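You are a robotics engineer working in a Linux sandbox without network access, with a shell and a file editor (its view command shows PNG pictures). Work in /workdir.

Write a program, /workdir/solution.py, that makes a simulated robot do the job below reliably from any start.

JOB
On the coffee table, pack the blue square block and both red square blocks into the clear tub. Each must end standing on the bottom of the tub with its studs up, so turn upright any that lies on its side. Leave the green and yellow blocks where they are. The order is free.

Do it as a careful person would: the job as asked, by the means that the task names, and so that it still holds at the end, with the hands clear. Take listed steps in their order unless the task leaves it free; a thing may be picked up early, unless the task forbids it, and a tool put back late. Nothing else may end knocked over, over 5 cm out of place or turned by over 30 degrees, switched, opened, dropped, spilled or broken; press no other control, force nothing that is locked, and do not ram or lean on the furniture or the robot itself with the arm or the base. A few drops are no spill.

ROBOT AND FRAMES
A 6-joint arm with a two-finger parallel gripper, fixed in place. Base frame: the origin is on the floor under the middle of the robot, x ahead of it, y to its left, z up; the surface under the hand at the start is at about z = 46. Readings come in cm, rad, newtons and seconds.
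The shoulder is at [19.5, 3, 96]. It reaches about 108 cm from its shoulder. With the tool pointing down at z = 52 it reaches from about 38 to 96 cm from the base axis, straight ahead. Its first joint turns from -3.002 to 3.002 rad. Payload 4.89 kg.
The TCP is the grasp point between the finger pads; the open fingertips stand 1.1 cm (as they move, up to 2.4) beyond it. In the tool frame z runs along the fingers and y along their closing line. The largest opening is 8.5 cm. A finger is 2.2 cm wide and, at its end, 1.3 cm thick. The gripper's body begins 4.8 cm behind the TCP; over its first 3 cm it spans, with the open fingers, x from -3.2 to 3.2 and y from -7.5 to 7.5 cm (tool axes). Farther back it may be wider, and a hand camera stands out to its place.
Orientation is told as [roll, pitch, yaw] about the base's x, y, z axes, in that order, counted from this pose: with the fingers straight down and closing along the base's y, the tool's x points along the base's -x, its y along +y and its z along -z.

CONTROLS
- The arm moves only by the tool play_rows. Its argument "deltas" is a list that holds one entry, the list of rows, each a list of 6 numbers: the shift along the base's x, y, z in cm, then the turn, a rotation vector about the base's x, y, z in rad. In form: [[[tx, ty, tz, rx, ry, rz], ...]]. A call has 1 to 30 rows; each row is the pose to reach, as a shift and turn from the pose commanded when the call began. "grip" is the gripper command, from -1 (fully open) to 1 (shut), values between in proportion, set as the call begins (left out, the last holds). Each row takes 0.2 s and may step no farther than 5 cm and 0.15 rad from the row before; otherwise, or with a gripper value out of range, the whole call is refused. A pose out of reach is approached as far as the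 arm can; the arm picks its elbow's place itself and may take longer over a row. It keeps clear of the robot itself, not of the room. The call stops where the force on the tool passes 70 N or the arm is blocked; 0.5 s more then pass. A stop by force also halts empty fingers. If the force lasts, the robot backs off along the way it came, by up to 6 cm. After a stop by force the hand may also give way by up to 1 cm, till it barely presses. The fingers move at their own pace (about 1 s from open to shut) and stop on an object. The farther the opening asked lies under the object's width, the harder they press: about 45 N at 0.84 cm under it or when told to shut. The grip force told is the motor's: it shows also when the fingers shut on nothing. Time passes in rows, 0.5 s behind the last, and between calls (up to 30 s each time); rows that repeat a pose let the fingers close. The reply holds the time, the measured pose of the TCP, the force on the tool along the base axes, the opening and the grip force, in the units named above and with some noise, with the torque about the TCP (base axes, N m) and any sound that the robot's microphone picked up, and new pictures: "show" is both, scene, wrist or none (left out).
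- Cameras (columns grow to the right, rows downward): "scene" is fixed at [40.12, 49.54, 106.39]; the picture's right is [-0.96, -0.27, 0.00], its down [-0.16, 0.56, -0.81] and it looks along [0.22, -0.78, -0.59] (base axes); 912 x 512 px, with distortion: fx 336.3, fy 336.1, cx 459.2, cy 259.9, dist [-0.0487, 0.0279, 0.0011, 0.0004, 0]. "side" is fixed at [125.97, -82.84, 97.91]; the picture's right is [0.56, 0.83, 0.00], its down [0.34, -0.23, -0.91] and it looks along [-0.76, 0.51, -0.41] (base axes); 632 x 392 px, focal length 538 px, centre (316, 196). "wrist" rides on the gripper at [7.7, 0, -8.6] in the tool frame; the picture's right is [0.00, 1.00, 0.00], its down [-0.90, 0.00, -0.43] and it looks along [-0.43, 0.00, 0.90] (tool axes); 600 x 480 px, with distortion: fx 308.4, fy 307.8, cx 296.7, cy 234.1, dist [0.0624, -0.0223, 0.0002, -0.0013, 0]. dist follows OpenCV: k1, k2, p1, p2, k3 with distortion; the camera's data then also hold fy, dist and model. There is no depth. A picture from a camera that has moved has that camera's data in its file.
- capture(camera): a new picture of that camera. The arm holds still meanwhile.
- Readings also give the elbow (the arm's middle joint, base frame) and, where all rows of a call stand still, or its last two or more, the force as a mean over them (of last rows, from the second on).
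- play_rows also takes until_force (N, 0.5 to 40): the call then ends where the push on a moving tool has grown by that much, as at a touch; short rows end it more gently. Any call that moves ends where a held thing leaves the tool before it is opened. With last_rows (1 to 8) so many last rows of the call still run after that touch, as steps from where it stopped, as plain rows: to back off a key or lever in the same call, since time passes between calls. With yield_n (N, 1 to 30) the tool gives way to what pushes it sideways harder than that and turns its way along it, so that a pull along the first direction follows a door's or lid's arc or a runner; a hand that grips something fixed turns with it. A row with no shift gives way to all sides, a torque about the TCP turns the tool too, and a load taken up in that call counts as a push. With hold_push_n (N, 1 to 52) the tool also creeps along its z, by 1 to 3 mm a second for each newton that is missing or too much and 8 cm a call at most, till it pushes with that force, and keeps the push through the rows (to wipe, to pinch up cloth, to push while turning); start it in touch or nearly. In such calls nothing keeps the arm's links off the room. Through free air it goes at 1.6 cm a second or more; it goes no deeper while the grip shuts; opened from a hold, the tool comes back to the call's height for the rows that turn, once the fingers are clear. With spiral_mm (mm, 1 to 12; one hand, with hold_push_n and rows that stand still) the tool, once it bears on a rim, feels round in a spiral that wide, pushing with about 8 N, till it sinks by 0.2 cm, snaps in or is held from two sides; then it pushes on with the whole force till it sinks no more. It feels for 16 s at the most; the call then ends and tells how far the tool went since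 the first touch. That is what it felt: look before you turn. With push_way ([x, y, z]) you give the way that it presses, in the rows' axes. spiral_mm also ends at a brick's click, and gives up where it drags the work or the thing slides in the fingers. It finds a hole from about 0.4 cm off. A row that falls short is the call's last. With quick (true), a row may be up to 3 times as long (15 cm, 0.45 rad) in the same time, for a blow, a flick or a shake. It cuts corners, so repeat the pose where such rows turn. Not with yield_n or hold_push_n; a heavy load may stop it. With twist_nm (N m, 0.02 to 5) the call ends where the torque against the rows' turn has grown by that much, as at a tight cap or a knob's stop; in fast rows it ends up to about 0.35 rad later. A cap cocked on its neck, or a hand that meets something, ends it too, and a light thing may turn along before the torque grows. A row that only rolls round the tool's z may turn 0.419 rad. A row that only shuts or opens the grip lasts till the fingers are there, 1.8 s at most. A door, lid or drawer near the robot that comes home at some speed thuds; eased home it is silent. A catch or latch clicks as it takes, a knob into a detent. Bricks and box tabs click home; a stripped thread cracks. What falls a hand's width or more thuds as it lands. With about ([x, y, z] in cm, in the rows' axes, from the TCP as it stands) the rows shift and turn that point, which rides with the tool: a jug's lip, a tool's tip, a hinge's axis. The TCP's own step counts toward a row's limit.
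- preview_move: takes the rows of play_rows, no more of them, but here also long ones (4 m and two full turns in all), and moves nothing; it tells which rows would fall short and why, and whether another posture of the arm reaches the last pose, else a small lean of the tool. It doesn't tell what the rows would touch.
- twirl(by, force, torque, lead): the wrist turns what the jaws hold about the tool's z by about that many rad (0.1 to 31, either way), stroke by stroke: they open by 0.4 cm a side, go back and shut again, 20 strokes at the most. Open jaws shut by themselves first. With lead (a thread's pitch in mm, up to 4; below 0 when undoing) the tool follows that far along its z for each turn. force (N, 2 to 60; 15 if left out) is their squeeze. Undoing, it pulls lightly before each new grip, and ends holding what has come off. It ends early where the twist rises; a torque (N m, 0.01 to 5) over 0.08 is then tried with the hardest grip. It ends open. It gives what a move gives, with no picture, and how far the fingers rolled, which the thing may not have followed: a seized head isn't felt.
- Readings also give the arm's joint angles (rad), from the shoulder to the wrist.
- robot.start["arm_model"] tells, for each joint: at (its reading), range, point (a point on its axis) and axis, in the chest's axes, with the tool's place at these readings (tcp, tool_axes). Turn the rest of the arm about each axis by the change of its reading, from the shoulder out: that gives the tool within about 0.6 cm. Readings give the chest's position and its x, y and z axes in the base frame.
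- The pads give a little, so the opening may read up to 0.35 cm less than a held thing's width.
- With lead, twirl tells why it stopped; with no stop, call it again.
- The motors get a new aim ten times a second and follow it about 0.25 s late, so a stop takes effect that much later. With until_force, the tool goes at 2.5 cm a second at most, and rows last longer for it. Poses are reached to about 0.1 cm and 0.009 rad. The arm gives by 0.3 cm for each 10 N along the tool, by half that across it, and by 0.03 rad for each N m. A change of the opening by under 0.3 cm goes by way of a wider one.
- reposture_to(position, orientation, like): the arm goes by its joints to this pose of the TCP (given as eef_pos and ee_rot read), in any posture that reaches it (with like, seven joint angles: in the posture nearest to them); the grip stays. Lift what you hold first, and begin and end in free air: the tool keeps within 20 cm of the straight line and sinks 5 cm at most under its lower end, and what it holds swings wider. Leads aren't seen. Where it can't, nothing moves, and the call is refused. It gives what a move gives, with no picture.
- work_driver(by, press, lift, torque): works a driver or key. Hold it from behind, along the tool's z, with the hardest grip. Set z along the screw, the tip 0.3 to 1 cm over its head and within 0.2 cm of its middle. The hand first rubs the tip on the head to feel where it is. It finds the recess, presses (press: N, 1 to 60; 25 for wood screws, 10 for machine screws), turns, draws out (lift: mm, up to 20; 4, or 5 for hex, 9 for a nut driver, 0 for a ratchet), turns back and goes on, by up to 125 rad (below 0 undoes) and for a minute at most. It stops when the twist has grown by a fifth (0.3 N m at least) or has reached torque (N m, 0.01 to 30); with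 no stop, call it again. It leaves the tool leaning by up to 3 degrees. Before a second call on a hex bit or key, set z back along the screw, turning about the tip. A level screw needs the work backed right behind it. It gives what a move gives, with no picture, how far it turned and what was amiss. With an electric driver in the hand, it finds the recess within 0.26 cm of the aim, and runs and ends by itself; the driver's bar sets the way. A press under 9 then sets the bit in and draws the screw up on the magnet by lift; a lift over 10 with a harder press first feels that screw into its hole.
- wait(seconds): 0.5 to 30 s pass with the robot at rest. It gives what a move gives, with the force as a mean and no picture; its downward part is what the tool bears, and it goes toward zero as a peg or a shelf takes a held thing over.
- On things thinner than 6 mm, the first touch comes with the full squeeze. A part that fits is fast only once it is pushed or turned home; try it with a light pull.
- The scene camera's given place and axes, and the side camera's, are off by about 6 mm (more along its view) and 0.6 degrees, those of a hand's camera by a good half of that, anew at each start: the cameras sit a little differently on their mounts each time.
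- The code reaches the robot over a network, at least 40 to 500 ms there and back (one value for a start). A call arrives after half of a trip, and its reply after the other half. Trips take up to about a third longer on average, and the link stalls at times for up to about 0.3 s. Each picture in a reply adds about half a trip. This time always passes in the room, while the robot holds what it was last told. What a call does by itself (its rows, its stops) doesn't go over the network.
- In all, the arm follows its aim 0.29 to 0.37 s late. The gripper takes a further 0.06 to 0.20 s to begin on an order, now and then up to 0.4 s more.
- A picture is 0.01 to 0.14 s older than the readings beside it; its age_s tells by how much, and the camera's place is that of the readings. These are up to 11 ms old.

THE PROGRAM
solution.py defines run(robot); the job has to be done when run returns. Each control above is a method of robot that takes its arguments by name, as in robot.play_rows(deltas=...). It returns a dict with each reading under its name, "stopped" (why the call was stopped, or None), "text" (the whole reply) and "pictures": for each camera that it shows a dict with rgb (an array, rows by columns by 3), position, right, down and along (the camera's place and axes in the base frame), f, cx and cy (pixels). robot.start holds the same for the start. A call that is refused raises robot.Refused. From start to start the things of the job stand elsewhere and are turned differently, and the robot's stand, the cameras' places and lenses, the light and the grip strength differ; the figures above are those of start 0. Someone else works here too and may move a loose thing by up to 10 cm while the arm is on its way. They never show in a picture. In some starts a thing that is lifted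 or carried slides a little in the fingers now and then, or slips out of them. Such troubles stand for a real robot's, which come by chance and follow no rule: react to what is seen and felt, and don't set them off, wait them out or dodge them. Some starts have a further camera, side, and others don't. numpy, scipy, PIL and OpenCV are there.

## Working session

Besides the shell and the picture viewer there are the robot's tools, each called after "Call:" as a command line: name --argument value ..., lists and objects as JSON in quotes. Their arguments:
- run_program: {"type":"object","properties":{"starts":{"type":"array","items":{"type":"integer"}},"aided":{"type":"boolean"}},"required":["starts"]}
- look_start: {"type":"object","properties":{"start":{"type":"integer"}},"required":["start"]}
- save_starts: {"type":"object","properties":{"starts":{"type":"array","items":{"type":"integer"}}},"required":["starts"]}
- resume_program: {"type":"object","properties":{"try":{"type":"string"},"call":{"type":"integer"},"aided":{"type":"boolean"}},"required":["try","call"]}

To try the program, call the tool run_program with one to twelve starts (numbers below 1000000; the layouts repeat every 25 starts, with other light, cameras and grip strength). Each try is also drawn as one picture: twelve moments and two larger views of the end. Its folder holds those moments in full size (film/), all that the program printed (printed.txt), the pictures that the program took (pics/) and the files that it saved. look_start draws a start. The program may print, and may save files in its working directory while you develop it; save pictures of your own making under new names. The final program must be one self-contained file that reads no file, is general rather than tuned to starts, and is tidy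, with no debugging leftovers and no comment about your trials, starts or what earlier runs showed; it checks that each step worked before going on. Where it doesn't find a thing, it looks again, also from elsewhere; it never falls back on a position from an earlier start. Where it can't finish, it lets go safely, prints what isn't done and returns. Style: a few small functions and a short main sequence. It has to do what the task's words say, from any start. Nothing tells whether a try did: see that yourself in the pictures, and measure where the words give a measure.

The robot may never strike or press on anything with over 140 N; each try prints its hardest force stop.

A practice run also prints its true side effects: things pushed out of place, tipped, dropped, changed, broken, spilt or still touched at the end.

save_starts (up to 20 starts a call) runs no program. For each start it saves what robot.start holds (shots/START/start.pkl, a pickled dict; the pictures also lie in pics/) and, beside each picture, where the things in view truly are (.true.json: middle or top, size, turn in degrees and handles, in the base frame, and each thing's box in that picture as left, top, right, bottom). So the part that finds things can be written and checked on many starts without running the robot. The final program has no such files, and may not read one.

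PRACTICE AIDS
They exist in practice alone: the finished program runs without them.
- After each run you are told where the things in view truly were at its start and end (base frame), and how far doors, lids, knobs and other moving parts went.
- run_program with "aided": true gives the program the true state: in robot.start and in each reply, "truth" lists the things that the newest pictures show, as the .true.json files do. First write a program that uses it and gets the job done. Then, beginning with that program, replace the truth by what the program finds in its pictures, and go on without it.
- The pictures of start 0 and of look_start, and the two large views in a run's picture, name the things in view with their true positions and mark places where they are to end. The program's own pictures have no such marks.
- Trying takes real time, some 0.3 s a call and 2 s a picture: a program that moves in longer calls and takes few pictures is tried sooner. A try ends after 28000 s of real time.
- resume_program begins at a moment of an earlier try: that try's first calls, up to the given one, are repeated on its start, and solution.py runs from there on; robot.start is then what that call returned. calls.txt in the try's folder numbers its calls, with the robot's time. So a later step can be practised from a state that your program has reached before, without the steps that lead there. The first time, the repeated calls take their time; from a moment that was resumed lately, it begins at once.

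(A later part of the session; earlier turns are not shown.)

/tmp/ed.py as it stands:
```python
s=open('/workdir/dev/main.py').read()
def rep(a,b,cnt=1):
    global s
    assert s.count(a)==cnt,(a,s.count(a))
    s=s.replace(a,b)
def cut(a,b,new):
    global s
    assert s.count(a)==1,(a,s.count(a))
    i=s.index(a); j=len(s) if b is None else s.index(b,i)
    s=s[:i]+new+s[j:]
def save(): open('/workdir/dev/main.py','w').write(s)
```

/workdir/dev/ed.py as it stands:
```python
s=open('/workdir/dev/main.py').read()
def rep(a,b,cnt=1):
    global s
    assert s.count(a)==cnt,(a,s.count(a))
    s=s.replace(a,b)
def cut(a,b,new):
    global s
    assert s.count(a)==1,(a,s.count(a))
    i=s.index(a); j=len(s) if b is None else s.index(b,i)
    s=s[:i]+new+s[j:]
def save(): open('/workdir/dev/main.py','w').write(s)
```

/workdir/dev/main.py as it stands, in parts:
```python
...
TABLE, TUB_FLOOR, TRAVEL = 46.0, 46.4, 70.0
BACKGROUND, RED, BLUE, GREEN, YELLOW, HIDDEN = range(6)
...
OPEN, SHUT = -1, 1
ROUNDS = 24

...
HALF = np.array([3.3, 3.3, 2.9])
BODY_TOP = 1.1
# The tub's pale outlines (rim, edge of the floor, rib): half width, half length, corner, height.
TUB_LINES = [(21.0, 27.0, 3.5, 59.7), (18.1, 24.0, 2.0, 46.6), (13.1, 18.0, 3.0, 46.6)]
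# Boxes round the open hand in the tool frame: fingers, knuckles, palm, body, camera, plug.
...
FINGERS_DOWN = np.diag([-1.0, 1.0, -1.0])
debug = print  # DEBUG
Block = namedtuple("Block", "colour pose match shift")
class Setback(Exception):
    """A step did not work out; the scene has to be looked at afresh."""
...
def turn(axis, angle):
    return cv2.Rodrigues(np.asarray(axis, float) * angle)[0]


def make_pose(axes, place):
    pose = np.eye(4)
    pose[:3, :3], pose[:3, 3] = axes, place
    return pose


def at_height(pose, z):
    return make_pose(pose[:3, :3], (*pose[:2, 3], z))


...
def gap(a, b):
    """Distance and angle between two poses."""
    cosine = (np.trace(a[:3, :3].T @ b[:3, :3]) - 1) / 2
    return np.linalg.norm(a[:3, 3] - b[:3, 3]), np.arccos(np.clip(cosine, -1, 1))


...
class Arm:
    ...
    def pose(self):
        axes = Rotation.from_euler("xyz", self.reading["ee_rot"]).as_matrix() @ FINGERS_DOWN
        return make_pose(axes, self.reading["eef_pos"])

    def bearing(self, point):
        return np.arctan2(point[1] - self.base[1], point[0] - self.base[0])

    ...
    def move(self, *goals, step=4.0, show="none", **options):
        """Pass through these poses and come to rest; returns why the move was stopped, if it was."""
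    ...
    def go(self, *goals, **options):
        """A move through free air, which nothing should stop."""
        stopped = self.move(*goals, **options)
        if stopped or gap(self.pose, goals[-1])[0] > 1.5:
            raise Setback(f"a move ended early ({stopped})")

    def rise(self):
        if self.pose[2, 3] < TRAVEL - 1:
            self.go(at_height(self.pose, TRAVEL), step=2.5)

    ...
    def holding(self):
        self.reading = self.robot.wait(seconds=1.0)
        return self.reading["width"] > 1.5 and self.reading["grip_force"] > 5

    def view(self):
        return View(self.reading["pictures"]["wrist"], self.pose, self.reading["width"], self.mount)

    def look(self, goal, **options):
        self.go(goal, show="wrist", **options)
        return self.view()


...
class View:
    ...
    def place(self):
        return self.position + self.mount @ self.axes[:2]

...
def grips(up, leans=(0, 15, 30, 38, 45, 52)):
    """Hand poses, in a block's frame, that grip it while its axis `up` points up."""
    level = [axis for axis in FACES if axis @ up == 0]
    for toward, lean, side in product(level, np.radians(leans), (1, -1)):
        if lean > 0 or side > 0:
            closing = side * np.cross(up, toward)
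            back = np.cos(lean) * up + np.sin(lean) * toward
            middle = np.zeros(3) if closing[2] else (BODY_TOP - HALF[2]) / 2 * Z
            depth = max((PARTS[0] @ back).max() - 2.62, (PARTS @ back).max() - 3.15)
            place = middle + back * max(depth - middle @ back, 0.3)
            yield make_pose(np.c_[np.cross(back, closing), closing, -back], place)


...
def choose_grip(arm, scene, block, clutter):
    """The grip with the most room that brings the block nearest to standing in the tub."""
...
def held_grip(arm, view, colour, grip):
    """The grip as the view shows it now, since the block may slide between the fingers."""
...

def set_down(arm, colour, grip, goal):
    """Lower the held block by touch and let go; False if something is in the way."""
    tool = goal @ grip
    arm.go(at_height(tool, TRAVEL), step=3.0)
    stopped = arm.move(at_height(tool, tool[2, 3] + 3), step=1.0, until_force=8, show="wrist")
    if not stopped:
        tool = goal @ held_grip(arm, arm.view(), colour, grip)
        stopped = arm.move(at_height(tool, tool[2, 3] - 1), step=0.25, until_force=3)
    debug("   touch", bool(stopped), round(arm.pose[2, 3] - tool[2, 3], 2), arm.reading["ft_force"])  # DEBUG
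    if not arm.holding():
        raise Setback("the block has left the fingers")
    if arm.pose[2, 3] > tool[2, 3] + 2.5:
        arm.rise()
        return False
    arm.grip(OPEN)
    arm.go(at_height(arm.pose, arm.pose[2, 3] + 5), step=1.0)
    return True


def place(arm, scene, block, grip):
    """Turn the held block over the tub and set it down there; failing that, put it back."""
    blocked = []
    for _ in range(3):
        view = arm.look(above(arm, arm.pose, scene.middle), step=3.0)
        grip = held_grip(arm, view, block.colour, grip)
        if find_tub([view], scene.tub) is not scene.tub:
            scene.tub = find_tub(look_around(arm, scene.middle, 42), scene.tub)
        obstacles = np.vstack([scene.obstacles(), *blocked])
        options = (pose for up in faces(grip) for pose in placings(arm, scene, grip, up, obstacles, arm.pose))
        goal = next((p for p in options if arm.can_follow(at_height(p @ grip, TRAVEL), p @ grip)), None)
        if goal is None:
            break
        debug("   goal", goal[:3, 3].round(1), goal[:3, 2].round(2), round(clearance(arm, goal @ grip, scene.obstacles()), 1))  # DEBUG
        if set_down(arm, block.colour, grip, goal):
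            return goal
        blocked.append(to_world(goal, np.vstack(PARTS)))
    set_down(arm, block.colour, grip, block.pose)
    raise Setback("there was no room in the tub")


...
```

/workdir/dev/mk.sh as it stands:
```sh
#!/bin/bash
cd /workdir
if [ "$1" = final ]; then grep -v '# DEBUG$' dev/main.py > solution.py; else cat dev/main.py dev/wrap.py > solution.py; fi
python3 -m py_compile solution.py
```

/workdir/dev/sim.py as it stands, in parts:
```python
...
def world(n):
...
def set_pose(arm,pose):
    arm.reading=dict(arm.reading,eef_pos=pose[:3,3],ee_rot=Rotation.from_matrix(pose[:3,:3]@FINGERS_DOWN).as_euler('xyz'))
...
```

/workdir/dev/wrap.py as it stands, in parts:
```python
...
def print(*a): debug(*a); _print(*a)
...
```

Call:
run_program --starts '[51,54,28,112,8,3,4,26,29,38,55,79]' --aided true

```text
start 51: the program ran to its end; ended at 512 s after 179 calls; force stops 0; side effects: none; picture: runs/010_start51/film.png
truly, at the start (base frame, cm): square block middle [74.1, -13.0, 49.3], turned -152.0 degrees; tub top [42.6, -47.7, 46.4], turned -138.0 degrees; square block middle [86.4, -32.0, 49.3], turned 159.0 degrees; square block middle [58.6, 4.2, 48.9], turned 7.0 degrees
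truly, at the end (base frame, cm): square block middle [30.8, -47.9, 49.3], turned 110.0 degrees; tub top [42.6, -47.7, 46.4], turned -138.0 degrees; square block middle [39.4, -30.0, 49.3], turned -48.0 degrees; square block middle [52.8, -58.4, 49.3], turned -48.0 degrees; table tub middle [42.6, -47.7, 53.1], turned -138.0 degrees; one-stud block middle [72.2, -29.6, 52.9], turned 177.0 degrees; two-stud block middle [70.6, -29.5, 48.9], turned 177.0 degrees; two-stud block middle [64.5, -26.9, 48.9], turned -154.0 degrees; one-stud block middle [58.7, -26.9, 47.6], turned -160.0 degrees
truly, parts that move: grey notebook cover turns from 0 (shut) to 178 (open) degrees: -0 at the start, -0 to -0 on the way, -0 at the end
Looking again: the block is no longer where it was
All three blocks stand in the tub, studs up.
real 642 cpu 55

start 54: the program ran to its end; ended at 540 s after 187 calls; force stops 0; side effects: none; picture: runs/010_start54/film.png
truly, at the start (base frame, cm): square block middle [81.2, -13.0, 49.3], turned -152.0 degrees; tub top [46.6, -48.0, 46.4], turned 41.0 degrees; square block middle [93.4, -32.0, 49.3], turned 159.0 degrees; square block middle [74.9, 1.2, 48.9], turned 93.0 degrees; table tub middle [46.6, -48.0, 53.1], turned 41.0 degrees; one-stud block middle [65.8, -26.9, 47.6], turned -160.0 degrees
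truly, at the end (base frame, cm): square block middle [49.8, -64.5, 49.3], turned 131.0 degrees; tub top [46.6, -48.0, 46.4], turned 41.0 degrees; square block middle [39.9, -53.3, 49.3], turned 132.0 degrees; square block middle [37.1, -36.4, 49.3], turned -139.0 degrees; table tub middle [46.6, -48.0, 53.1], turned 41.0 degrees
truly, parts that move: grey notebook cover turns from 0 (shut) to 178 (open) degrees: -0 at the start, -0 to -0 on the way, -0 at the end; near table drawer slides from 0 (shut) to 320 (open) mm: 0 at the start, 0 to 0 on the way, 0 at the end
All three blocks stand in the tub, studs up.
real 709 cpu 64

start 28: the program ran to its end; ended at 791 s after 286 calls; force stops 0; side effects: none; picture: runs/010_start28/film.png
truly, at the start (base frame, cm): square block middle [74.1, -13.0, 49.3], turned -152.0 degrees; tub top [42.6, -47.7, 46.4], turned -138.0 degrees; square block middle [86.4, -32.0, 49.3], turned 159.0 degrees; square block middle [52.8, 1.8, 48.9], turned -178.0 degrees; table tub middle [42.6, -47.7, 53.1], turned -138.0 degrees; one-stud block middle [58.7, -26.9, 47.6], turned -160.0 degrees; two-stud block middle [64.5, -26.9, 48.9], turned -154.0 degrees; near table drawer middle [45.9, -48.7, 34.7], slid to 0.0 (shut 0.0, open 32.0); one-stud block middle [72.2, -29.6, 52.9], turned 177.0 degrees; two-stud block middle [70.6, -29.5, 48.9], turned 177.0 degrees
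truly, at the end (base frame, cm): square block middle [25.7, -42.4, 49.3], turned 43.0 degrees; tub top [42.6, -47.7, 46.4], turned -138.0 degrees; square block middle [39.1, -30.3, 49.3], turned 42.0 degrees; square block middle [52.7, -58.5, 49.3], turned 133.0 degrees; table tub middle [42.6, -47.7, 53.1], turned -138.0 degrees; one-stud block middle [72.2, -29.6, 52.9], turned 177.0 degrees; two-stud block middle [70.6, -29.5, 48.9], turned 177.0 degrees; two-stud block middle [64.5, -26.9, 48.9], turned -154.0 degrees; one-stud block middle [58.7, -26.9, 47.6], turned -160.0 degrees
truly, parts that move: near table drawer slides from 0 (shut) to 320 (open) mm: 0 at the start, 0 to 0 on the way, 0 at the end; white magazine cover turns from 0 (shut) to 178 (open) degrees: -0 at the start, -0 to -0 on the way, -0 at the end; grey notebook cover turns from 0 (shut) to 178 (open) degrees: -0 at the start, -0 to -0 on the way, -0 at the end
All three blocks stand in the tub, studs up.
real 991 cpu 92

start 112: the program ran to its end; ended at 311 s after 109 calls; force stops 0; side effects: none; picture: runs/010_start112/film.png
truly, at the start (base frame, cm): square block middle [74.1, -13.0, 49.3], turned -152.0 degrees; tub top [42.6, -47.7, 46.4], turned -138.0 degrees; square block middle [86.4, -32.0, 49.3], turned 159.0 degrees; square block middle [58.0, 2.1, 48.9], turned 140.0 degrees
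truly, at the end (base frame, cm): square block middle [32.4, -36.0, 49.3], turned 42.0 degrees; tub top [42.6, -47.7, 46.4], turned -138.0 degrees; square block middle [36.8, -53.1, 49.3], turned 88.0 degrees; square block middle [54.1, -46.8, 49.3], turned -136.0 degrees; table tub middle [42.6, -47.7, 53.1], turned -138.0 degrees; one-stud block middle [72.2, -29.6, 52.9], turned 177.0 degrees; two-stud block middle [70.6, -29.5, 48.9], turned 177.0 degrees; two-stud block middle [64.5, -26.9, 48.9], turned -154.0 degrees; one-stud block middle [58.7, -26.9, 47.6], turned -160.0 degrees
truly, parts that move: grey notebook cover turns from 0 (shut) to 178 (open) degrees: -0 at the start, -0 to -0 on the way, -0 at the end; near table drawer slides from 0 (shut) to 320 (open) mm: 0 at the start, 0 to 0 on the way, 0 at the end
All three blocks stand in the tub, studs up.
real 428 cpu 32

start 8: the program ran to its end; ended at 723 s after 252 calls; force stops 0; side effects: none; picture: runs/010_start8/film.png
truly, at the start (base frame, cm): square block middle [86.0, -31.7, 49.3], turned 118.0 degrees; tub top [56.6, 8.5, 46.4], turned -49.0 degrees; square block middle [67.0, -43.9, 49.3], turned 69.0 degrees; square block middle [93.8, -11.4, 48.9], turned 154.0 degrees; one-stud block middle [69.3, -29.8, 52.9], turned 87.0 degrees; table tub middle [56.6, 8.5, 53.1], turned -49.0 degrees; two-stud block middle [69.4, -28.2, 48.9], turned 87.0 degrees; square block middle [42.8, -47.2, 48.9], turned 129.0 degrees; two-stud block middle [72.0, -22.1, 48.9], turned 116.0 degrees; one-stud block middle [72.1, -16.3, 47.6], turned 110.0 degrees
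truly, at the end (base frame, cm): square block middle [45.7, -0.9, 49.3], turned 131.0 degrees; tub top [56.6, 8.5, 46.4], turned -49.0 degrees; square block middle [50.8, 15.3, 49.3], turned 130.0 degrees; square block middle [68.2, 18.2, 49.3], turned 132.0 degrees; table tub middle [56.6, 8.5, 53.1], turned -49.0 degrees; one-stud block middle [72.1, -16.3, 47.6], turned 110.0 degrees; two-stud block middle [72.0, -22.1, 48.9], turned 116.0 degrees; one-stud block middle [69.3, -29.8, 52.9], turned 87.0 degrees; two-stud block middle [69.4, -28.2, 48.9], turned 87.0 degrees; square block middle [87.0, -21.4, 48.9], turned 121.0 degrees
truly, parts that move: grey notebook cover turns from 0 (shut) to 178 (open) degrees: -0 at the start, -0 to -0 on the way, -0 at the end
Looking again: the block is no longer where it was
All three blocks stand in the tub, studs up.
real 911 cpu 80

start 3: the program ran to its end; ended at 284 s after 104 calls; force stops 0; side effects: none; picture: runs/010_start3/film.png
truly, at the start (base frame, cm): square block middle [74.1, -13.0, 49.3], turned -152.0 degrees; tub top [42.6, -47.7, 46.4], turned -138.0 degrees; square block middle [86.4, -32.0, 49.3], turned 159.0 degrees; square block middle [52.8, 1.8, 48.9], turned -179.0 degrees; square block middle [63.8, -12.0, 48.9], turned -149.0 degrees
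truly, at the end (base frame, cm): square block middle [30.4, -47.8, 49.3], turned 110.0 degrees; tub top [42.6, -47.7, 46.4], turned -138.0 degrees; square block middle [39.0, -30.1, 49.3], turned -47.0 degrees; square block middle [52.4, -58.3, 49.3], turned 132.0 degrees; table tub middle [42.6, -47.7, 53.1], turned -138.0 degrees; one-stud block middle [72.2, -29.7, 52.9], turned 177.0 degrees; two-stud block middle [70.6, -29.6, 48.9], turned 177.0 degrees; two-stud block middle [64.5, -26.9, 48.9], turned -154.0 degrees; one-stud block middle [58.7, -26.9, 47.6], turned -160.0 degrees
truly, parts that move: white magazine cover turns from 0 (shut) to 178 (open) degrees: -0 at the start, -0 to -0 on the way, -0 at the end; grey notebook cover turns from 0 (shut) to 178 (open) degrees: -0 at the start, -0 to -0 on the way, -0 at the end
All three blocks stand in the tub, studs up.
real 363 cpu 30

start 4: the program ran to its end; ended at 343 s after 127 calls; force stops 0; side effects: none; picture: runs/010_start4/film.png
truly, at the start (base frame, cm): square block middle [81.2, -13.0, 49.3], turned -152.0 degrees; tub top [46.6, -48.0, 46.4], turned 41.0 degrees; square block middle [93.4, -32.0, 49.3], turned 159.0 degrees; square block middle [74.9, 1.2, 48.9], turned 93.0 degrees; square block middle [70.9, -12.0, 48.9], turned -149.0 degrees; two-stud block middle [71.6, -26.9, 48.9], turned -154.0 degrees; one-stud block middle [65.8, -26.9, 47.6], turned -160.0 degrees; one-stud block middle [79.3, -29.6, 52.9], turned 177.0 degrees; two-stud block middle [77.7, -29.5, 48.9], turned 177.0 degrees
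truly, at the end (base frame, cm): square block middle [34.8, -48.2, 49.3], turned 131.0 degrees; tub top [46.6, -48.0, 46.4], turned 41.0 degrees; square block middle [43.7, -30.6, 49.3], turned -49.0 degrees; square block middle [56.3, -59.1, 49.3], turned 40.0 degrees; table tub middle [46.6, -48.0, 53.1], turned 41.0 degrees; one-stud block middle [79.3, -29.6, 52.9], turned 177.0 degrees; two-stud block middle [71.6, -26.9, 48.9], turned -154.0 degrees; two-stud block middle [77.7, -29.5, 48.9], turned 177.0 degrees; one-stud block middle [65.8, -26.9, 47.6], turned -160.0 degrees
truly, parts that move: grey notebook cover turns from 0 (shut) to 178 (open) degrees: -0 at the start, -0 to -0 on the way, -0 at the end
All three blocks stand in the tub, studs up.
real 467 cpu 40

start 26: the program ran to its end; ended at 365 s after 148 calls; force stops 0; side effects: none; picture: runs/010_start26/film.png
truly, at the start (base frame, cm): square block middle [74.1, -13.0, 49.3], turned -152.0 degrees; tub top [42.6, -47.7, 46.4], turned -138.0 degrees; square block middle [86.4, -32.0, 49.3], turned 159.0 degrees; square block middle [58.6, 4.2, 48.9], turned 7.0 degrees; square block middle [63.8, -12.0, 48.9], turned -149.0 degrees; two-stud block middle [64.5, -26.9, 48.9], turned -154.0 degrees; one-stud block middle [72.2, -29.6, 52.9], turned 177.0 degrees; one-stud block middle [58.7, -26.9, 47.6], turned -160.0 degrees; two-stud block middle [70.6, -29.5, 48.9], turned 177.0 degrees
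truly, at the end (base frame, cm): square block middle [45.8, -64.8, 49.3], turned 132.0 degrees; tub top [42.6, -47.7, 46.4], turned -138.0 degrees; square block middle [59.2, -52.5, 49.3], turned -115.0 degrees; square block middle [37.7, -43.0, 49.3], turned -70.0 degrees; table tub middle [42.6, -47.7, 53.1], turned -138.0 degrees
truly, parts that move: grey notebook cover turns from 0 (shut) to 178 (open) degrees: -0 at the start, -0 to -0 on the way, -0 at the end; white magazine cover turns from 0 (shut) to 178 (open) degrees: -0 at the start, -0 to -0 on the way, -0 at the end
Looking again: the block is no longer where it was
All three blocks stand in the tub, studs up.
real 493 cpu 48

start 29: the program ran to its end; ended at 487 s after 162 calls; force stops 0; side effects: none; picture: runs/010_start29/film.png
truly, at the start (base frame, cm): square block middle [81.2, -13.0, 49.3], turned -152.0 degrees; tub top [46.6, -48.0, 46.4], turned 41.0 degrees; square block middle [93.4, -32.0, 49.3], turned 159.0 degrees; square block middle [74.9, 1.2, 48.9], turned 93.0 degrees; table tub middle [46.6, -48.0, 53.1], turned 41.0 degrees; one-stud block middle [65.8, -26.9, 47.6], turned -160.0 degrees; two-stud block middle [71.6, -26.9, 48.9], turned -154.0 degrees; square block middle [70.9, -12.0, 48.9], turned -149.0 degrees; one-stud block middle [79.3, -29.6, 52.9], turned 177.0 degrees; two-stud block middle [77.7, -29.5, 48.9], turned 177.0 degrees
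truly, at the end (base frame, cm): square block middle [34.9, -48.0, 49.3], turned 131.0 degrees; tub top [46.6, -48.0, 46.4], turned 41.0 degrees; square block middle [43.6, -30.5, 49.3], turned -49.0 degrees; square block middle [56.4, -59.1, 49.3], turned 41.0 degrees; table tub middle [46.6, -48.0, 53.1], turned 41.0 degrees; one-stud block middle [79.3, -29.6, 52.9], turned 177.0 degrees; two-stud block middle [71.6, -26.9, 48.9], turned -154.0 degrees; two-stud block middle [77.7, -29.5, 48.9], turned 177.0 degrees; one-stud block middle [65.8, -26.9, 47.6], turned -160.0 degrees
truly, parts that move: grey notebook cover turns from 0 (shut) to 178 (open) degrees: -0 at the start, -0 to -0 on the way, -0 at the end
Looking again: a move ended early (stopped in row 9: the held thing left the tool; the commanded pose is now the measured one)
All three blocks stand in the tub, studs up.
real 611 cpu 50

start 38: the program ran to its end; ended at 441 s after 164 calls; force stops 0; side effects: none; picture: runs/010_start38/film.png
truly, at the start (base frame, cm): square block middle [81.2, -6.0, 49.3], turned -152.0 degrees; tub top [49.6, -40.6, 46.4], turned -138.0 degrees; square block middle [93.4, -24.9, 49.3], turned 159.0 degrees; square block middle [63.6, 4.5, 48.9], turned 46.0 degrees; table tub middle [49.6, -40.6, 53.1], turned -138.0 degrees; one-stud block middle [65.8, -19.8, 47.6], turned -160.0 degrees; two-stud block middle [71.6, -19.9, 48.9], turned -154.0 degrees; one-stud block middle [79.3, -22.6, 52.9], turned 177.0 degrees; two-stud block middle [77.7, -22.5, 48.9], turned 177.0 degrees
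truly, at the end (base frame, cm): square block middle [45.6, -23.6, 49.3], turned 20.0 degrees; tub top [49.6, -40.6, 46.4], turned -138.0 degrees; square block middle [55.9, -34.7, 49.3], turned -47.0 degrees; square block middle [59.2, -51.8, 49.3], turned 43.0 degrees; table tub middle [49.6, -40.6, 53.1], turned -138.0 degrees; one-stud block middle [79.3, -22.6, 52.9], turned 177.0 degrees; two-stud block middle [77.7, -22.5, 48.9], turned 177.0 degrees; two-stud block middle [71.6, -19.9, 48.9], turned -154.0 degrees; one-stud block middle [65.8, -19.8, 47.6], turned -160.0 degrees
truly, parts that move: white magazine cover turns from 0 (shut) to 178 (open) degrees: -0 at the start, -0 to -0 on the way, -0 at the end; grey notebook cover turns from 0 (shut) to 178 (open) degrees: -0 at the start, -0 to -0 on the way, -0 at the end
Looking again: the block is no longer where it was
All three blocks stand in the tub, studs up.
real 592 cpu 48

start 55: the program ran to its end; ended at 261 s after 103 calls; force stops 0; side effects: none; picture: runs/010_start55/film.png
truly, at the start (base frame, cm): square block middle [70.6, -9.5, 49.3], turned -152.0 degrees; tub top [39.0, -44.1, 46.4], turned -138.0 degrees; square block middle [82.8, -28.4, 49.3], turned 159.0 degrees; square block middle [42.3, -1.1, 48.9], turned -74.0 degrees; table tub middle [39.0, -44.1, 53.1], turned -138.0 degrees; one-stud block middle [55.2, -23.4, 47.6], turned -160.0 degrees; two-stud block middle [61.0, -23.4, 48.9], turned -154.0 degrees; one-stud block middle [68.7, -26.1, 52.9], turned 177.0 degrees; two-stud block middle [67.1, -26.0, 48.9], turned 177.0 degrees
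truly, at the end (base frame, cm): square block middle [28.0, -44.9, 49.3], turned 110.0 degrees; tub top [39.0, -44.1, 46.4], turned -138.0 degrees; square block middle [36.0, -27.3, 49.3], turned -47.0 degrees; square block middle [49.9, -55.5, 49.3], turned -138.0 degrees; table tub middle [39.0, -44.1, 53.1], turned -138.0 degrees; one-stud block middle [68.7, -26.1, 52.9], turned 177.0 degrees; two-stud block middle [67.1, -26.0, 48.9], turned 177.0 degrees; two-stud block middle [61.0, -23.4, 48.9], turned -154.0 degrees; one-stud block middle [55.2, -23.4, 47.6], turned -160.0 degrees
truly, parts that move: near table drawer slides from 0 (shut) to 320 (open) mm: 0 at the start, 0 to 0 on the way, 0 at the end; white magazine cover turns from 0 (shut) to 178 (open) degrees: -0 at the start, -0 to -0 on the way, -0 at the end; grey notebook cover turns from 0 (shut) to 178 (open) degrees: -0 at the start, -0 to -0 on the way, -0 at the end
All three blocks stand in the tub, studs up.
real 377 cpu 32

start 79: the program ran to its end; ended at 346 s after 127 calls; force stops 0; side effects: none; picture: runs/010_start79/film.png
truly, at the start (base frame, cm): square block middle [81.2, -13.0, 49.3], turned -152.0 degrees; tub top [46.6, -48.0, 46.4], turned 41.0 degrees; square block middle [93.4, -32.0, 49.3], turned 159.0 degrees; square block middle [74.9, 1.2, 48.9], turned 93.0 degrees; square block middle [70.9, -12.0, 48.9], turned -149.0 degrees
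truly, at the end (base frame, cm): square block middle [34.9, -48.1, 49.3], turned 131.0 degrees; tub top [46.6, -48.0, 46.4], turned 41.0 degrees; square block middle [43.6, -30.5, 49.3], turned -49.0 degrees; square block middle [56.5, -59.3, 49.3], turned 41.0 degrees; table tub middle [46.6, -48.0, 53.1], turned 41.0 degrees; one-stud block middle [79.3, -29.6, 52.9], turned 177.0 degrees; two-stud block middle [71.6, -26.9, 48.9], turned -154.0 degrees; two-stud block middle [77.7, -29.5, 48.9], turned 177.0 degrees; one-stud block middle [65.8, -26.9, 47.6], turned -160.0 degrees
truly, parts that move: grey notebook cover turns from 0 (shut) to 178 (open) degrees: -0 at the start, -0 to -0 on the way, -0 at the end
All three blocks stand in the tub, studs up.
real 454 cpu 39
```

```bash
cd /workdir && cat > dev/brief.py <<'EOF'
import sys,re
for d in sys.argv[1:]:
    print('==',d); line=''
    for l in open(f'/workdir/runs/{d}/debug.txt'):
        l=l.strip()
        if 'true slide' in l:
            v=[float(x) for x in re.findall(r'-?\d+\.?\d*',l)]
            line+=f' | [{v[0]:.0f}] true {v[1]:.1f},{v[3]:.1f} t{v[4]:.0f}/{v[5]:.0f}'
        elif l.startswith('held'):
            v=[float(x) for x in re.findall(r'-?\d+\.\d*(?:e-?\d+)?',l)]; line+=f' est {v[0]:.1f},{v[2]:.1f},{v[3]*57.3:.0f}'
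        elif l.startswith('grip'):
            print(line); m=re.search(r'room (\S+) up \[(.*?)\] lean (\d+) axial (\S+)',l); line=f'G room {m[1]} up {round(float(m[2].split()[2]))} lean {m[3]} ax {abs(float(m[4])):.0f}'
        elif 'fit error' in l: line+=' from '+l.split('tilt')[1].strip()
        elif l.startswith('goal'): line+=' goal '+str(round(float(re.findall(r'\[(.*?)\]',l)[1].split()[2])))
        elif l.startswith('route'): line+=' R'+'/'.join(l.split()[1:3])
        elif l.startswith('touch'): line+=' touch '+l.split()[2]
        elif l.startswith('Looking') or 'heard' in l or 'preview' in l: line+=' !! '+l[:90].replace('Looking again: ','')
    print(line)
EOF
python3 dev/brief.py 010_start28 010_start8 010_start54 010_start51 010_start29
```

```text
== 010_start28

G room 5.1 up 1 lean 0 ax 0 from 0 R4/0.3 | [21] true 0.0,0.6 t0/0 est -0.3,0.8,3 goal 1 | [23] true 0.0,0.7 t0/0 est -0.3,0.8,4 touch 0.64
G room 1.03 up 1 lean 52 ax 0 from 90 R8/0.15 | [40] true -2.9,3.7 t141/90 est -3.1,4.0,49 goal 0 | [42] true 0.4,-0.1 t95/90 est 0.3,0.2,5 touch -0.1
G room 2.96 up 1 lean 45 ax 0 from 90 R4/0.6 | [59] true -1.3,2.8 t137/90 est -1.3,3.0,45 goal 0 | [61] true 0.1,-0.1 t94/90 est 0.1,0.2,3 touch -0.06
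G room 3.83 up 1 lean 38 ax 0 from 90 R4/0.6 | [78] true -1.4,3.7 t142/90 est -1.4,4.1,49 goal 0 | [80] true 0.1,-0.4 t94/90 est -0.0,-0.0,1 touch -0.3
G room 3.81 up 1 lean 30 ax 0 from 90 R4/0.6 | [96] true 0.0,0.1 t90/90 est 0.0,0.4,-1 goal 1 | [98] true 0.1,0.2 t5/0 est -0.1,0.9,10 touch 0.23
G room 4.39 up 1 lean 38 ax 0 from 90 R4/0.3 | [115] true -1.5,4.8 t152/90 est -1.7,5.2,59 goal 0 | [117] true 0.5,-0.2 t97/90 est 0.3,0.1,8 touch 0.07
G room 2.89 up 1 lean 45 ax 0 from 90 R4/0.6 | [134] true -1.9,3.1 t129/90 est -2.0,3.2,38 goal 0 | [136] true 0.2,-0.2 t91/90 est -0.0,0.1,0 touch -0.21
G room 3.15 up 1 lean 38 ax 0 from 90 R4/0.6 | [153] true -1.2,2.5 t118/90 est -1.4,2.8,27 goal 0 | [155] true 0.2,-0.1 t94/90 est 0.1,0.2,3 touch -0.09
G room 1.92 up 1 lean 52 ax 0 from 90 R4/0.6 | [172] true -2.2,2.8 t132/90 est -2.3,2.9,41 goal 0 | [174] true 0.2,-0.1 t94/90 est -0.0,0.2,2 touch -0.08
G room 3.91 up 1 lean 30 ax 0 from 90 R4/0.6 | [190] true -0.1,-0.1 t90/90 est -0.1,0.3,-2 goal 1 | [193] true -0.4,0.2 t0/0 est -0.6,0.6,7 touch 0.51
== 010_start8

G room 2.79 up 1 lean 0 ax 0 from 0 !! the block is no longer where it was
G room 2.67 up 1 lean 0 ax 0 from 0 R8/0.15 | [33] true -0.0,0.0 t0/0 est -0.2,0.6,3 goal 1 | [35] true -0.2,-0.0 t0/0 est -0.3,0.7,3 touch -0.02
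G room 1.57 up 1 lean 52 ax 0 from 90 R12/0.6 | [51] true -1.7,2.0 t121/90 est -1.9,2.5,30 goal 0 | [53] true 0.3,-0.3 t94/90 est 0.1,0.1,3 touch -0.38
G room 4.93 up 1 lean 45 ax 0 from 90 R4/0.6 | [70] true -1.5,2.5 t138/90 est -1.6,3.0,45 goal 0 | [72] true 0.1,-0.5 t93/90 est -0.0,0.1,1 touch -0.53
G room 2.78 up 1 lean 45 ax 0 from 90 R4/0.6 | [89] true -1.2,1.8 t127/90 est -1.3,2.4,36 goal 0 | [91] true 0.0,-0.6 t91/90 est -0.0,0.0,0 touch -0.54
G room 2.55 up 1 lean 45 ax 0 from 90 R4/0.6 | [107] true -1.8,2.2 t124/90 est -1.8,2.8,33 goal 0 | [109] true 0.0,-0.6 t92/90 est -0.0,0.1,1 touch -0.46
G room 3.22 up 1 lean 38 ax 0 from 90 R4/0.6 | [125] true -0.9,1.9 t137/90 est -1.0,2.5,45 goal 0 | [127] true 0.0,-0.6 t92/90 est -0.1,-0.0,1 touch -0.55
G room 3.48 up 1 lean 45 ax 0 from 90 R4/0.6 | [144] true -0.0,0.1 t90/90 est -0.1,0.8,0 goal 1 | [146] true 0.4,0.4 t0/0 est 0.2,1.2,1 touch -0.39
G room 2.03 up 1 lean 45 ax 0 from 90 R4/0.15 | [164] true 0.1,0.0 t90/90 est -0.2,0.6,-1 goal 1 | [166] true 0.1,0.1 t0/0 est -0.1,0.7,1 touch 0.11
== 010_start54

G room 2.45 up 1 lean 0 ax 0 from 0 R4/0.15 | [21] true 0.0,-0.0 t0/0 est 0.2,-0.5,2 goal 1 | [27] true 0.3,2.5 t8/0 est 0.5,2.0,-11 touch 0.9
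G room 1.07 up 1 lean 38 ax 0 from 90 R8/0.15 | [44] true 0.0,0.0 t90/90 est 0.1,-0.3,-1 goal 1 | [46] true -0.0,0.1 t0/0 est 0.2,-0.4,2 touch 0.06
G room 1.61 up 0 lean 15 ax 1 from 90 R4/0.3 | [62] true 0.4,1.5 t91/90 est 0.4,1.0,5 goal 0 | [64] true 0.4,1.5 t91/90 est 0.5,1.1,1 touch 0.47
G room 3.41 up 1 lean 45 ax 0 from 90 R4/0.6 | [80] true -1.4,1.9 t129/90 est -1.2,1.3,37 goal 0 | [82] true -0.1,0.8 t96/90 est 0.1,0.2,3 touch 0.87
G room 2.48 up 1 lean 45 ax 0 from 90 R4/0.6 | [99] true -1.9,2.6 t127/90 est -1.6,2.0,34 goal 0 | [101] true -0.3,0.7 t93/90 est -0.2,0.1,2 touch 0.76
G room 3.93 up 1 lean 45 ax 0 from 90 R4/0.6 | [118] true -0.2,0.1 t93/90 est -0.2,-0.4,1 goal 1 | [120] true -0.1,0.1 t3/0 est -0.1,-0.5,1 touch 0.14
== 010_start51

G room 5.1 up 1 lean 0 ax 0 from 0 R4/0.45 | [21] true -0.0,0.1 t0/0 est 0.0,0.2,2 goal 1 | [23] true -0.0,0.8 t0/0 est 0.0,0.8,6 touch 0.79
G room 1.19 up 1 lean 52 ax 0 from 90 R8/0.15 | [40] true -0.2,0.1 t94/90 est -0.2,0.4,3 goal 1 | [42] true -0.2,0.4 t5/0 est -0.1,0.6,3 touch 0.5
G room 4.69 up 1 lean 38 ax 0 from 90 !! the block is no longer where it was
G room 6.13 up 0 lean 15 ax 0 from 90 R4/0.3 | [74] true -0.5,1.9 t115/90 est -0.7,1.9,-29 goal 0 | [77] true 0.1,-0.0 t86/90 est 0.2,0.1,2 touch 0.11
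G room 2.73 up 1 lean 45 ax 0 from 90 R4/0.6 | [93] true -1.8,2.5 t133/90 est -1.6,2.6,41 goal 0 | [95] true -0.1,-0.1 t93/90 est -0.1,0.0,1 touch -0.01
G room 3.1 up 1 lean 38 ax 0 from 90 R4/0.6 | [112] true -0.1,0.2 t93/90 est -0.2,0.4,1 goal 1 | [114] true 0.5,0.7 t5/0 est 0.4,0.9,2 touch 1.11
== 010_start29

G room 2.1 up 1 lean 0 ax 0 from 0 R4/0.15 | [21] true 0.1,0.7 t0/0 est 0.1,1.1,3 goal 1 | [23] true 0.1,0.7 t0/0 est 0.1,1.2,2 touch 0.74
G room 1.06 up 1 lean 38 ax 0 from 90 R8/0.15 | [40] true 0.0,-0.1 t90/90 est -0.0,0.5,-2 goal 1 | [42] true -0.1,0.0 t3/0 est -0.2,0.5,-1 touch 0.15
G room 1.29 up 0 lean 15 ax 1 from 90 R4/0.3 !! a move ended early (stopped in row 9: the held thing left the tool; the com
G room 0.28 up 0 lean 15 ax 1 from 90 R4/0.15 | [79] true 0.5,1.9 t91/90 est 0.6,2.3,4 goal 0 | [81] true -0.1,-0.4 t92/90 est -0.0,-0.0,-1 touch -0.26
G room 3.89 up 1 lean 45 ax 0 from 90 R4/0.6 | [97] true 0.0,0.1 t90/90 est -0.1,0.6,-3 goal 1 | [100] true 0.0,0.1 t0/0 est -0.1,0.6,-1 touch 0.04
```

```bash
cd /workdir/dev && cp main.py main_v3.py && python3 - <<'EOF'
exec(open('ed.py').read())
rep("ROUNDS = 24","ROUNDS = 36")
rep("""BODY_TOP = 1.1
""","""BODY_TOP = 1.1
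HOLD = 0.4 * Z  # the fingers aim near the top of the body, since the studs weigh most
""")
rep("""            middle = np.zeros(3) if closing[2] else (BODY_TOP - HALF[2]) / 2 * Z
""","""            middle = np.zeros(3) if closing[2] else -0.9 * Z if up[2] else HOLD
""")
cut("def set_down(","def place(arm",'''def set_down(arm, colour, grip, goal):
    """Lower the held block by touch and let go; False if it hangs askew or something is in the way."""
    tool, level = goal @ grip, True
    arm.go(at_height(tool, TRAVEL), step=3.0)
    if not arm.move(at_height(tool, tool[2, 3] + 3), step=1.0, until_force=8, show="wrist"):
        now = held_grip(arm, arm.view(), colour, grip)
        tool, level = at_height(tool, (goal @ now)[2, 3]), gap(now, grip)[1] < 0.35
        if level:
            arm.move(at_height(tool, tool[2, 3] - 1.5), step=0.25, until_force=3)
    debug("   touch", level, round(arm.pose[2, 3] - tool[2, 3], 2), arm.reading["ft_force"])  # DEBUG
    if not arm.holding():
        raise Setback("the block has left the fingers")
    if not level or arm.pose[2, 3] > tool[2, 3] + 2.5:
        arm.rise()
        return False
    arm.grip(OPEN)
    arm.go(at_height(arm.pose, arm.pose[2, 3] + 5), step=1.0)
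    return True


''')
rep("    for _ in range(3):\n        view = arm.look(above","    for _ in range(4):\n        view = arm.look(above")
save()
EOF
cat > t14.py <<'EOF'
from sim import *
last=[]; main.debug=lambda *a: last.append(a)
for hold in (-.9,.4):
  main.HOLD=hold*Z
  for n in (1,13,4,8):
    arm,sc,F,cl=world(n)
    B=[Block(RED,F@P,1,0) for P in (make_pose(turn(Z,np.radians(-152))@turn(X,-np.pi/2),(74.1,-13,49.3)),make_pose(turn(Z,np.radians(159))@turn(X,-np.pi/2),(86.4,-32,49.3)))]
    sc.blocks=list(B); o=[]
    for b in B:
        p=b.pose[:3,3]; set_pose(arm,make_pose(turn(Z,arm.bearing(p))@FINGERS_DOWN,(p[0]-10,p[1],75)))
        grip=choose_grip(arm,sc,b,cl); a=last[-1]; o+=[a[3],a[5][2],a[7],grip[:3,3].round(1),'|']
    print(hold,n,*o)
EOF
OMP_NUM_THREADS=1 python3 t14.py
```

```text
-0.9 1 3.25 -0.0 0 [ 0.  -0.6  0. ] | 4.13 1.0 38 [ 0.  -1.  -0.1] |
-0.9 13 3.25 -0.0 0 [ 0.  -0.6  0. ] | 1.41 -0.0 15 [ 0.3 -1.3  0. ] |
-0.9 4 3.25 -0.0 0 [ 0.  -0.6  0. ] | 1.41 -0.0 15 [ 0.3 -1.3  0. ] |
-0.9 8 3.25 -0.0 0 [ 0.  -0.6  0. ] | 1.98 1.0 45 [ 0.  -1.   0.1] |
0.4 1 1.28 1.0 45 [ 0.  -0.3  0.7] | 4.11 1.0 30 [ 0.  -0.4  0.7] |
0.4 13 1.28 1.0 45 [ 0.  -0.3  0.7] | 1.41 -0.0 15 [ 0.3 -1.3  0. ] |
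0.4 4 1.31 1.0 38 [ 0.  -0.4  0.7] | 1.41 -0.0 15 [ 0.3 -1.3  0. ] |
0.4 8 1.28 1.0 45 [ 0.  -0.3  0.7] | 2.14 1.0 45 [ 0.  -0.3  0.7] |
```

```bash
cd /workdir/dev && ./mk.sh && echo ok
```

```text
ok
```

Call:
run_program --starts '[28,8,54,51,3,112]' --aided true

```text
start 28: the program ran to its end; ended at 355 s after 131 calls; force stops 0; side effects: none; picture: runs/011_start28/film.png
truly, at the start (base frame, cm): square block middle [74.1, -13.0, 49.3], turned -152.0 degrees; tub top [42.6, -47.7, 46.4], turned -138.0 degrees; square block middle [86.4, -32.0, 49.3], turned 159.0 degrees; square block middle [52.8, 1.8, 48.9], turned -178.0 degrees; table tub middle [42.6, -47.7, 53.1], turned -138.0 degrees; one-stud block middle [58.7, -26.9, 47.6], turned -160.0 degrees; two-stud block middle [64.5, -26.9, 48.9], turned -154.0 degrees; near table drawer middle [45.9, -48.7, 34.7], slid to 0.0 (shut 0.0, open 32.0); one-stud block middle [72.2, -29.6, 52.9], turned 177.0 degrees; two-stud block middle [70.6, -29.5, 48.9], turned 177.0 degrees
truly, at the end (base frame, cm): square block middle [25.5, -42.6, 49.3], turned 110.0 degrees; tub top [42.6, -47.7, 46.4], turned -138.0 degrees; square block middle [39.0, -30.1, 49.3], turned 20.0 degrees; square block middle [52.7, -58.3, 49.3], turned 132.0 degrees; table tub middle [42.6, -47.7, 53.1], turned -138.0 degrees
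truly, parts that move: near table drawer slides from 0 (shut) to 320 (open) mm: 0 at the start, 0 to 0 on the way, 0 at the end; white magazine cover turns from 0 (shut) to 178 (open) degrees: -0 at the start, -0 to -0 on the way, -0 at the end; grey notebook cover turns from 0 (shut) to 178 (open) degrees: -0 at the start, -0 to -0 on the way, -0 at the end
All three blocks stand in the tub, studs up.
real 486 cpu 38

start 8: the program ran to its end; ended at 506 s after 183 calls; force stops 0; side effects: none; picture: runs/011_start8/film.png
truly, at the start (base frame, cm): square block middle [86.0, -31.7, 49.3], turned 118.0 degrees; tub top [56.6, 8.5, 46.4], turned -49.0 degrees; square block middle [67.0, -43.9, 49.3], turned 69.0 degrees; square block middle [93.8, -11.4, 48.9], turned 154.0 degrees; one-stud block middle [69.3, -29.8, 52.9], turned 87.0 degrees; table tub middle [56.6, 8.5, 53.1], turned -49.0 degrees; two-stud block middle [69.4, -28.2, 48.9], turned 87.0 degrees; square block middle [42.8, -47.2, 48.9], turned 129.0 degrees; two-stud block middle [72.0, -22.1, 48.9], turned 116.0 degrees; one-stud block middle [72.1, -16.3, 47.6], turned 110.0 degrees
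truly, at the end (base frame, cm): square block middle [45.2, -1.4, 49.3], turned 130.0 degrees; tub top [56.6, 8.5, 46.4], turned -49.0 degrees; square block middle [51.4, 14.7, 49.3], turned 41.0 degrees; square block middle [68.1, 18.3, 49.3], turned -139.0 degrees; table tub middle [56.6, 8.5, 53.1], turned -49.0 degrees
truly, parts that move: grey notebook cover turns from 0 (shut) to 178 (open) degrees: -0 at the start, -0 to -0 on the way, -0 at the end
Looking again: the block is no longer where it was
Looking again: a move ended early (stopped in row 11: the held thing left the tool; the commanded pose is now the measured one)
All three blocks stand in the tub, studs up.
real 662 cpu 51

start 54: the program ran to its end; ended at 385 s after 136 calls; force stops 0; side effects: none; picture: runs/011_start54/film.png
truly, at the start (base frame, cm): square block middle [81.2, -13.0, 49.3], turned -152.0 degrees; tub top [46.6, -48.0, 46.4], turned 41.0 degrees; square block middle [93.4, -32.0, 49.3], turned 159.0 degrees; square block middle [74.9, 1.2, 48.9], turned 93.0 degrees; table tub middle [46.6, -48.0, 53.1], turned 41.0 degrees; one-stud block middle [65.8, -26.9, 47.6], turned -160.0 degrees
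truly, at the end (base frame, cm): square block middle [49.4, -64.9, 49.3], turned 131.0 degrees; tub top [46.6, -48.0, 46.4], turned 41.0 degrees; square block middle [39.9, -53.3, 49.3], turned 131.0 degrees; square block middle [37.1, -36.2, 49.3], turned -139.0 degrees; table tub middle [46.6, -48.0, 53.1], turned 41.0 degrees
truly, parts that move: grey notebook cover turns from 0 (shut) to 178 (open) degrees: -0 at the start, -0 to -0 on the way, -0 at the end; near table drawer slides from 0 (shut) to 320 (open) mm: 0 at the start, 0 to 0 on the way, 0 at the end
All three blocks stand in the tub, studs up.
real 517 cpu 41

start 51: the program ran to its end; ended at 294 s after 105 calls; force stops 0; side effects: none; picture: runs/011_start51/film.png
truly, at the start (base frame, cm): square block middle [74.1, -13.0, 49.3], turned -152.0 degrees; tub top [42.6, -47.7, 46.4], turned -138.0 degrees; square block middle [86.4, -32.0, 49.3], turned 159.0 degrees; square block middle [58.6, 4.2, 48.9], turned 7.0 degrees
truly, at the end (base frame, cm): square block middle [25.6, -42.4, 49.3], turned 110.0 degrees; tub top [42.6, -47.7, 46.4], turned -138.0 degrees; square block middle [39.2, -30.2, 49.3], turned 20.0 degrees; square block middle [52.8, -58.4, 49.3], turned -48.0 degrees; table tub middle [42.6, -47.7, 53.1], turned -138.0 degrees
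truly, parts that move: grey notebook cover turns from 0 (shut) to 178 (open) degrees: -0 at the start, -0 to -0 on the way, -0 at the end
All three blocks stand in the tub, studs up.
real 351 cpu 29

start 3: the program ran to its end; ended at 408 s after 152 calls; force stops 0; side effects: none; picture: runs/011_start3/film.png
truly, at the start (base frame, cm): square block middle [74.1, -13.0, 49.3], turned -152.0 degrees; tub top [42.6, -47.7, 46.4], turned -138.0 degrees; square block middle [86.4, -32.0, 49.3], turned 159.0 degrees; square block middle [52.8, 1.8, 48.9], turned -179.0 degrees; square block middle [63.8, -12.0, 48.9], turned -149.0 degrees
truly, at the end (base frame, cm): square block middle [25.3, -42.3, 49.3], turned 110.0 degrees; tub top [42.6, -47.7, 46.4], turned -138.0 degrees; square block middle [38.7, -29.9, 49.3], turned 20.0 degrees; square block middle [52.3, -58.3, 49.3], turned 132.0 degrees; table tub middle [42.6, -47.7, 53.1], turned -138.0 degrees
truly, parts that move: white magazine cover turns from 0 (shut) to 178 (open) degrees: -0 at the start, -0 to -0 on the way, -0 at the end; near table drawer slides from 0 (shut) to 320 (open) mm: 0 at the start, 0 to 0 on the way, 0 at the end; grey notebook cover turns from 0 (shut) to 178 (open) degrees: -0 at the start, -0 to -0 on the way, -0 at the end
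Looking again: the block is no longer where it was
All three blocks stand in the tub, studs up.
real 555 cpu 45

start 112: the program ran to its end; ended at 315 s after 110 calls; force stops 0; side effects: none; picture: runs/011_start112/film.png
truly, at the start (base frame, cm): square block middle [74.1, -13.0, 49.3], turned -152.0 degrees; tub top [42.6, -47.7, 46.4], turned -138.0 degrees; square block middle [86.4, -32.0, 49.3], turned 159.0 degrees; square block middle [58.0, 2.1, 48.9], turned 140.0 degrees
truly, at the end (base frame, cm): square block middle [25.2, -42.3, 49.3], turned 109.0 degrees; tub top [42.6, -47.7, 46.4], turned -138.0 degrees; square block middle [39.0, -29.6, 49.3], turned 20.0 degrees; square block middle [54.0, -46.9, 49.3], turned -138.0 degrees; table tub middle [42.6, -47.7, 53.1], turned -138.0 degrees
truly, parts that move: grey notebook cover turns from 0 (shut) to 178 (open) degrees: -0 at the start, -0 to -0 on the way, -0 at the end
All three blocks stand in the tub, studs up.
real 408 cpu 31
```

```bash
cd /workdir && python3 dev/brief.py $(ls runs | grep ^011) | cut -c1-170
```

```text
== 011_start112

G room 5.1 up 1 lean 0 ax 0 from 0 R4/0.45 | [20] true 0.1,0.1 t0/0 est -0.1,0.4,3 goal 1 | [26] true 0.5,1.3 t8/0 est 0.3,1.5,-9 touch 0.2
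G room 1.65 up 1 lean 45 ax 0 from 90 R8/0.3 | [42] true -0.5,0.1 t98/90 est -0.7,0.4,6 goal 1 | [44] true -0.9,0.5 t14/0 est -1.0,0.8,13 touch 1.06
G room 4.62 up 1 lean 30 ax 0 from 90 R4/0.3 | [60] true 0.1,0.2 t93/90 est 0.1,0.5,-3 goal 1 | [62] true 0.2,0.3 t3/0 est 0.1,0.8,9 touch 0.2
== 011_start28

G room 5.1 up 1 lean 0 ax 0 from 0 R4/0.3 | [21] true 0.1,2.1 t0/0 est -0.2,2.3,3 goal 1 | [23] true 0.2,0.2 t3/0 est 0.0,0.4,1 touch 0.37
G room 1.63 up 1 lean 45 ax 0 from 90 R8/0.15 | [41] true -1.5,1.9 t129/90 est -1.6,2.1,38 goal 0 | [43] true 0.1,-0.3 t91/90 est 0.0,-0.0,-0 touch -0.26
G room 1.88 up 1 lean 45 ax 0 from 90 R4/0.6 | [60] true -0.2,0.3 t93/90 est -0.4,0.6,2 goal 1 | [62] true -0.2,0.3 t3/0 est -0.4,0.6,1 touch 0.24
G room 4.43 up 1 lean 30 ax 0 from 90 R4/0.3 | [78] true 0.2,0.4 t95/90 est 0.1,0.7,-6 goal 1 | [80] true -0.2,0.6 t2/0 est -0.2,1.0,7 touch 0.49
== 011_start3

G room 5.1 up 1 lean 0 ax 0 from 0 R4/0.3 | [21] true 0.2,0.7 t0/0 est 0.1,0.4,5 goal 1 | [23] true 0.1,0.9 t0/0 est -0.1,0.5,13 touch 0.5
G room 1.76 up 1 lean 45 ax 0 from 90 !! the block is no longer where it was
G room 2.44 up 0 lean 0 ax 0 from 90 R4/0.15 | [53] true 0.1,0.6 t90/90 est 0.0,0.5,1 goal 0 | [55] true 0.0,0.6 t90/90 est 0.0,0.5,-0 touch 0.61
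G room 2.16 up 1 lean 45 ax 0 from 90 R4/0.6 | [72] true -0.0,0.0 t90/90 est -0.0,-0.0,-1 goal 1 | [74] true 0.1,0.4 t3/0 est 0.2,0.4,-1 touch 0.54
G room 4.61 up 1 lean 30 ax 0 from 90 R4/0.3 | [90] true 0.4,0.3 t94/90 est 0.4,0.2,-5 goal 1 | [92] true 0.3,0.2 t4/0 est 0.4,0.5,7 touch -0.02
== 011_start51

G room 5.1 up 1 lean 0 ax 0 from 0 R4/0.45 | [21] true -0.0,0.1 t0/0 est 0.1,0.3,2 goal 1 | [23] true 0.0,0.7 t0/0 est 0.0,0.8,5 touch 0.7
G room 1.82 up 1 lean 45 ax 0 from 90 R8/0.15 | [41] true -0.3,0.2 t94/90 est -0.3,0.5,2 goal 1 | [43] true -0.3,0.2 t3/0 est -0.3,0.4,2 touch 0.39
G room 4.78 up 1 lean 30 ax 0 from 90 R4/0.3 | [59] true 0.0,-0.0 t90/90 est 0.1,0.2,-1 goal 1 | [61] true -0.2,0.2 t3/0 est -0.1,0.4,5 touch 0.43
== 011_start54

G room 2.28 up 1 lean 0 ax 0 from 0 R4/0.15 | [21] true 0.1,0.1 t0/0 est 0.1,-0.4,2 goal 1 | [27] true 0.4,1.6 t8/0 est 0.6,1.1,-10 touch 1.12
G room 1.86 up 1 lean 38 ax 0 from 90 R8/0.15 | [45] true -0.4,0.4 t96/90 est -0.4,-0.0,3 goal 1 | [47] true -0.4,0.4 t6/0 est -0.4,-0.1,3 touch 0.21
G room 1.46 up 0 lean 15 ax 1 from 90 R4/0.3 | [63] true 0.4,1.0 t91/90 est 0.5,0.6,-1 goal 0 | [65] true 0.4,1.0 t91/90 est 0.5,0.6,-1 touch 1.12
G room 2.5 up 1 lean 45 ax 0 from 90 R4/0.6 | [81] true -0.2,-0.1 t94/90 est -0.1,-0.5,1 goal 1 | [83] true 0.4,0.5 t1/0 est 0.4,0.0,-2 touch 0.62
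== 011_start8

G room 2.76 up 1 lean 0 ax 0 from 0 !! the block is no longer where it was
G room 0.83 up 1 lean 15 ax 0 from 0 R8/0.45 | [33] true -0.1,-0.1 t0/0 est -0.3,0.5,-0 goal 1 | [35] true -0.2,-0.1 t0/0 est -0.2,0.5,-1 touch -0.12
G room 1.85 up 1 lean 45 ax 0 from 90 R12/0.6 | [51] true 0.2,-0.1 t90/90 est -0.1,0.4,-2 goal 1 | [53] true -0.0,0.1 t2/0 est -0.2,0.8,2 touch 0.2
G room 2.33 up 1 lean 45 ax 0 from 90 R4/0.15 !! [69] ['heard: thud'] !! a move ended early (stopped in row 11: the held thing left the tool; the co
G room 2.78 up 0 lean 0 ax 1 from 90 R12/0.3 | [91] true -0.0,0.1 t91/90 est -0.2,0.5,-0 goal 0 | [93] true -0.1,-0.0 t91/90 est -0.1,0.5,-1 touch 0.02
G room 2.33 up 1 lean 45 ax 0 from 90 R4/0.6 | [109] true -0.5,0.4 t98/90 est -0.9,0.8,-1 goal 1 | [112] true 0.4,-0.4 t8/0 est 0.2,0.1,6 touch 0.44
```

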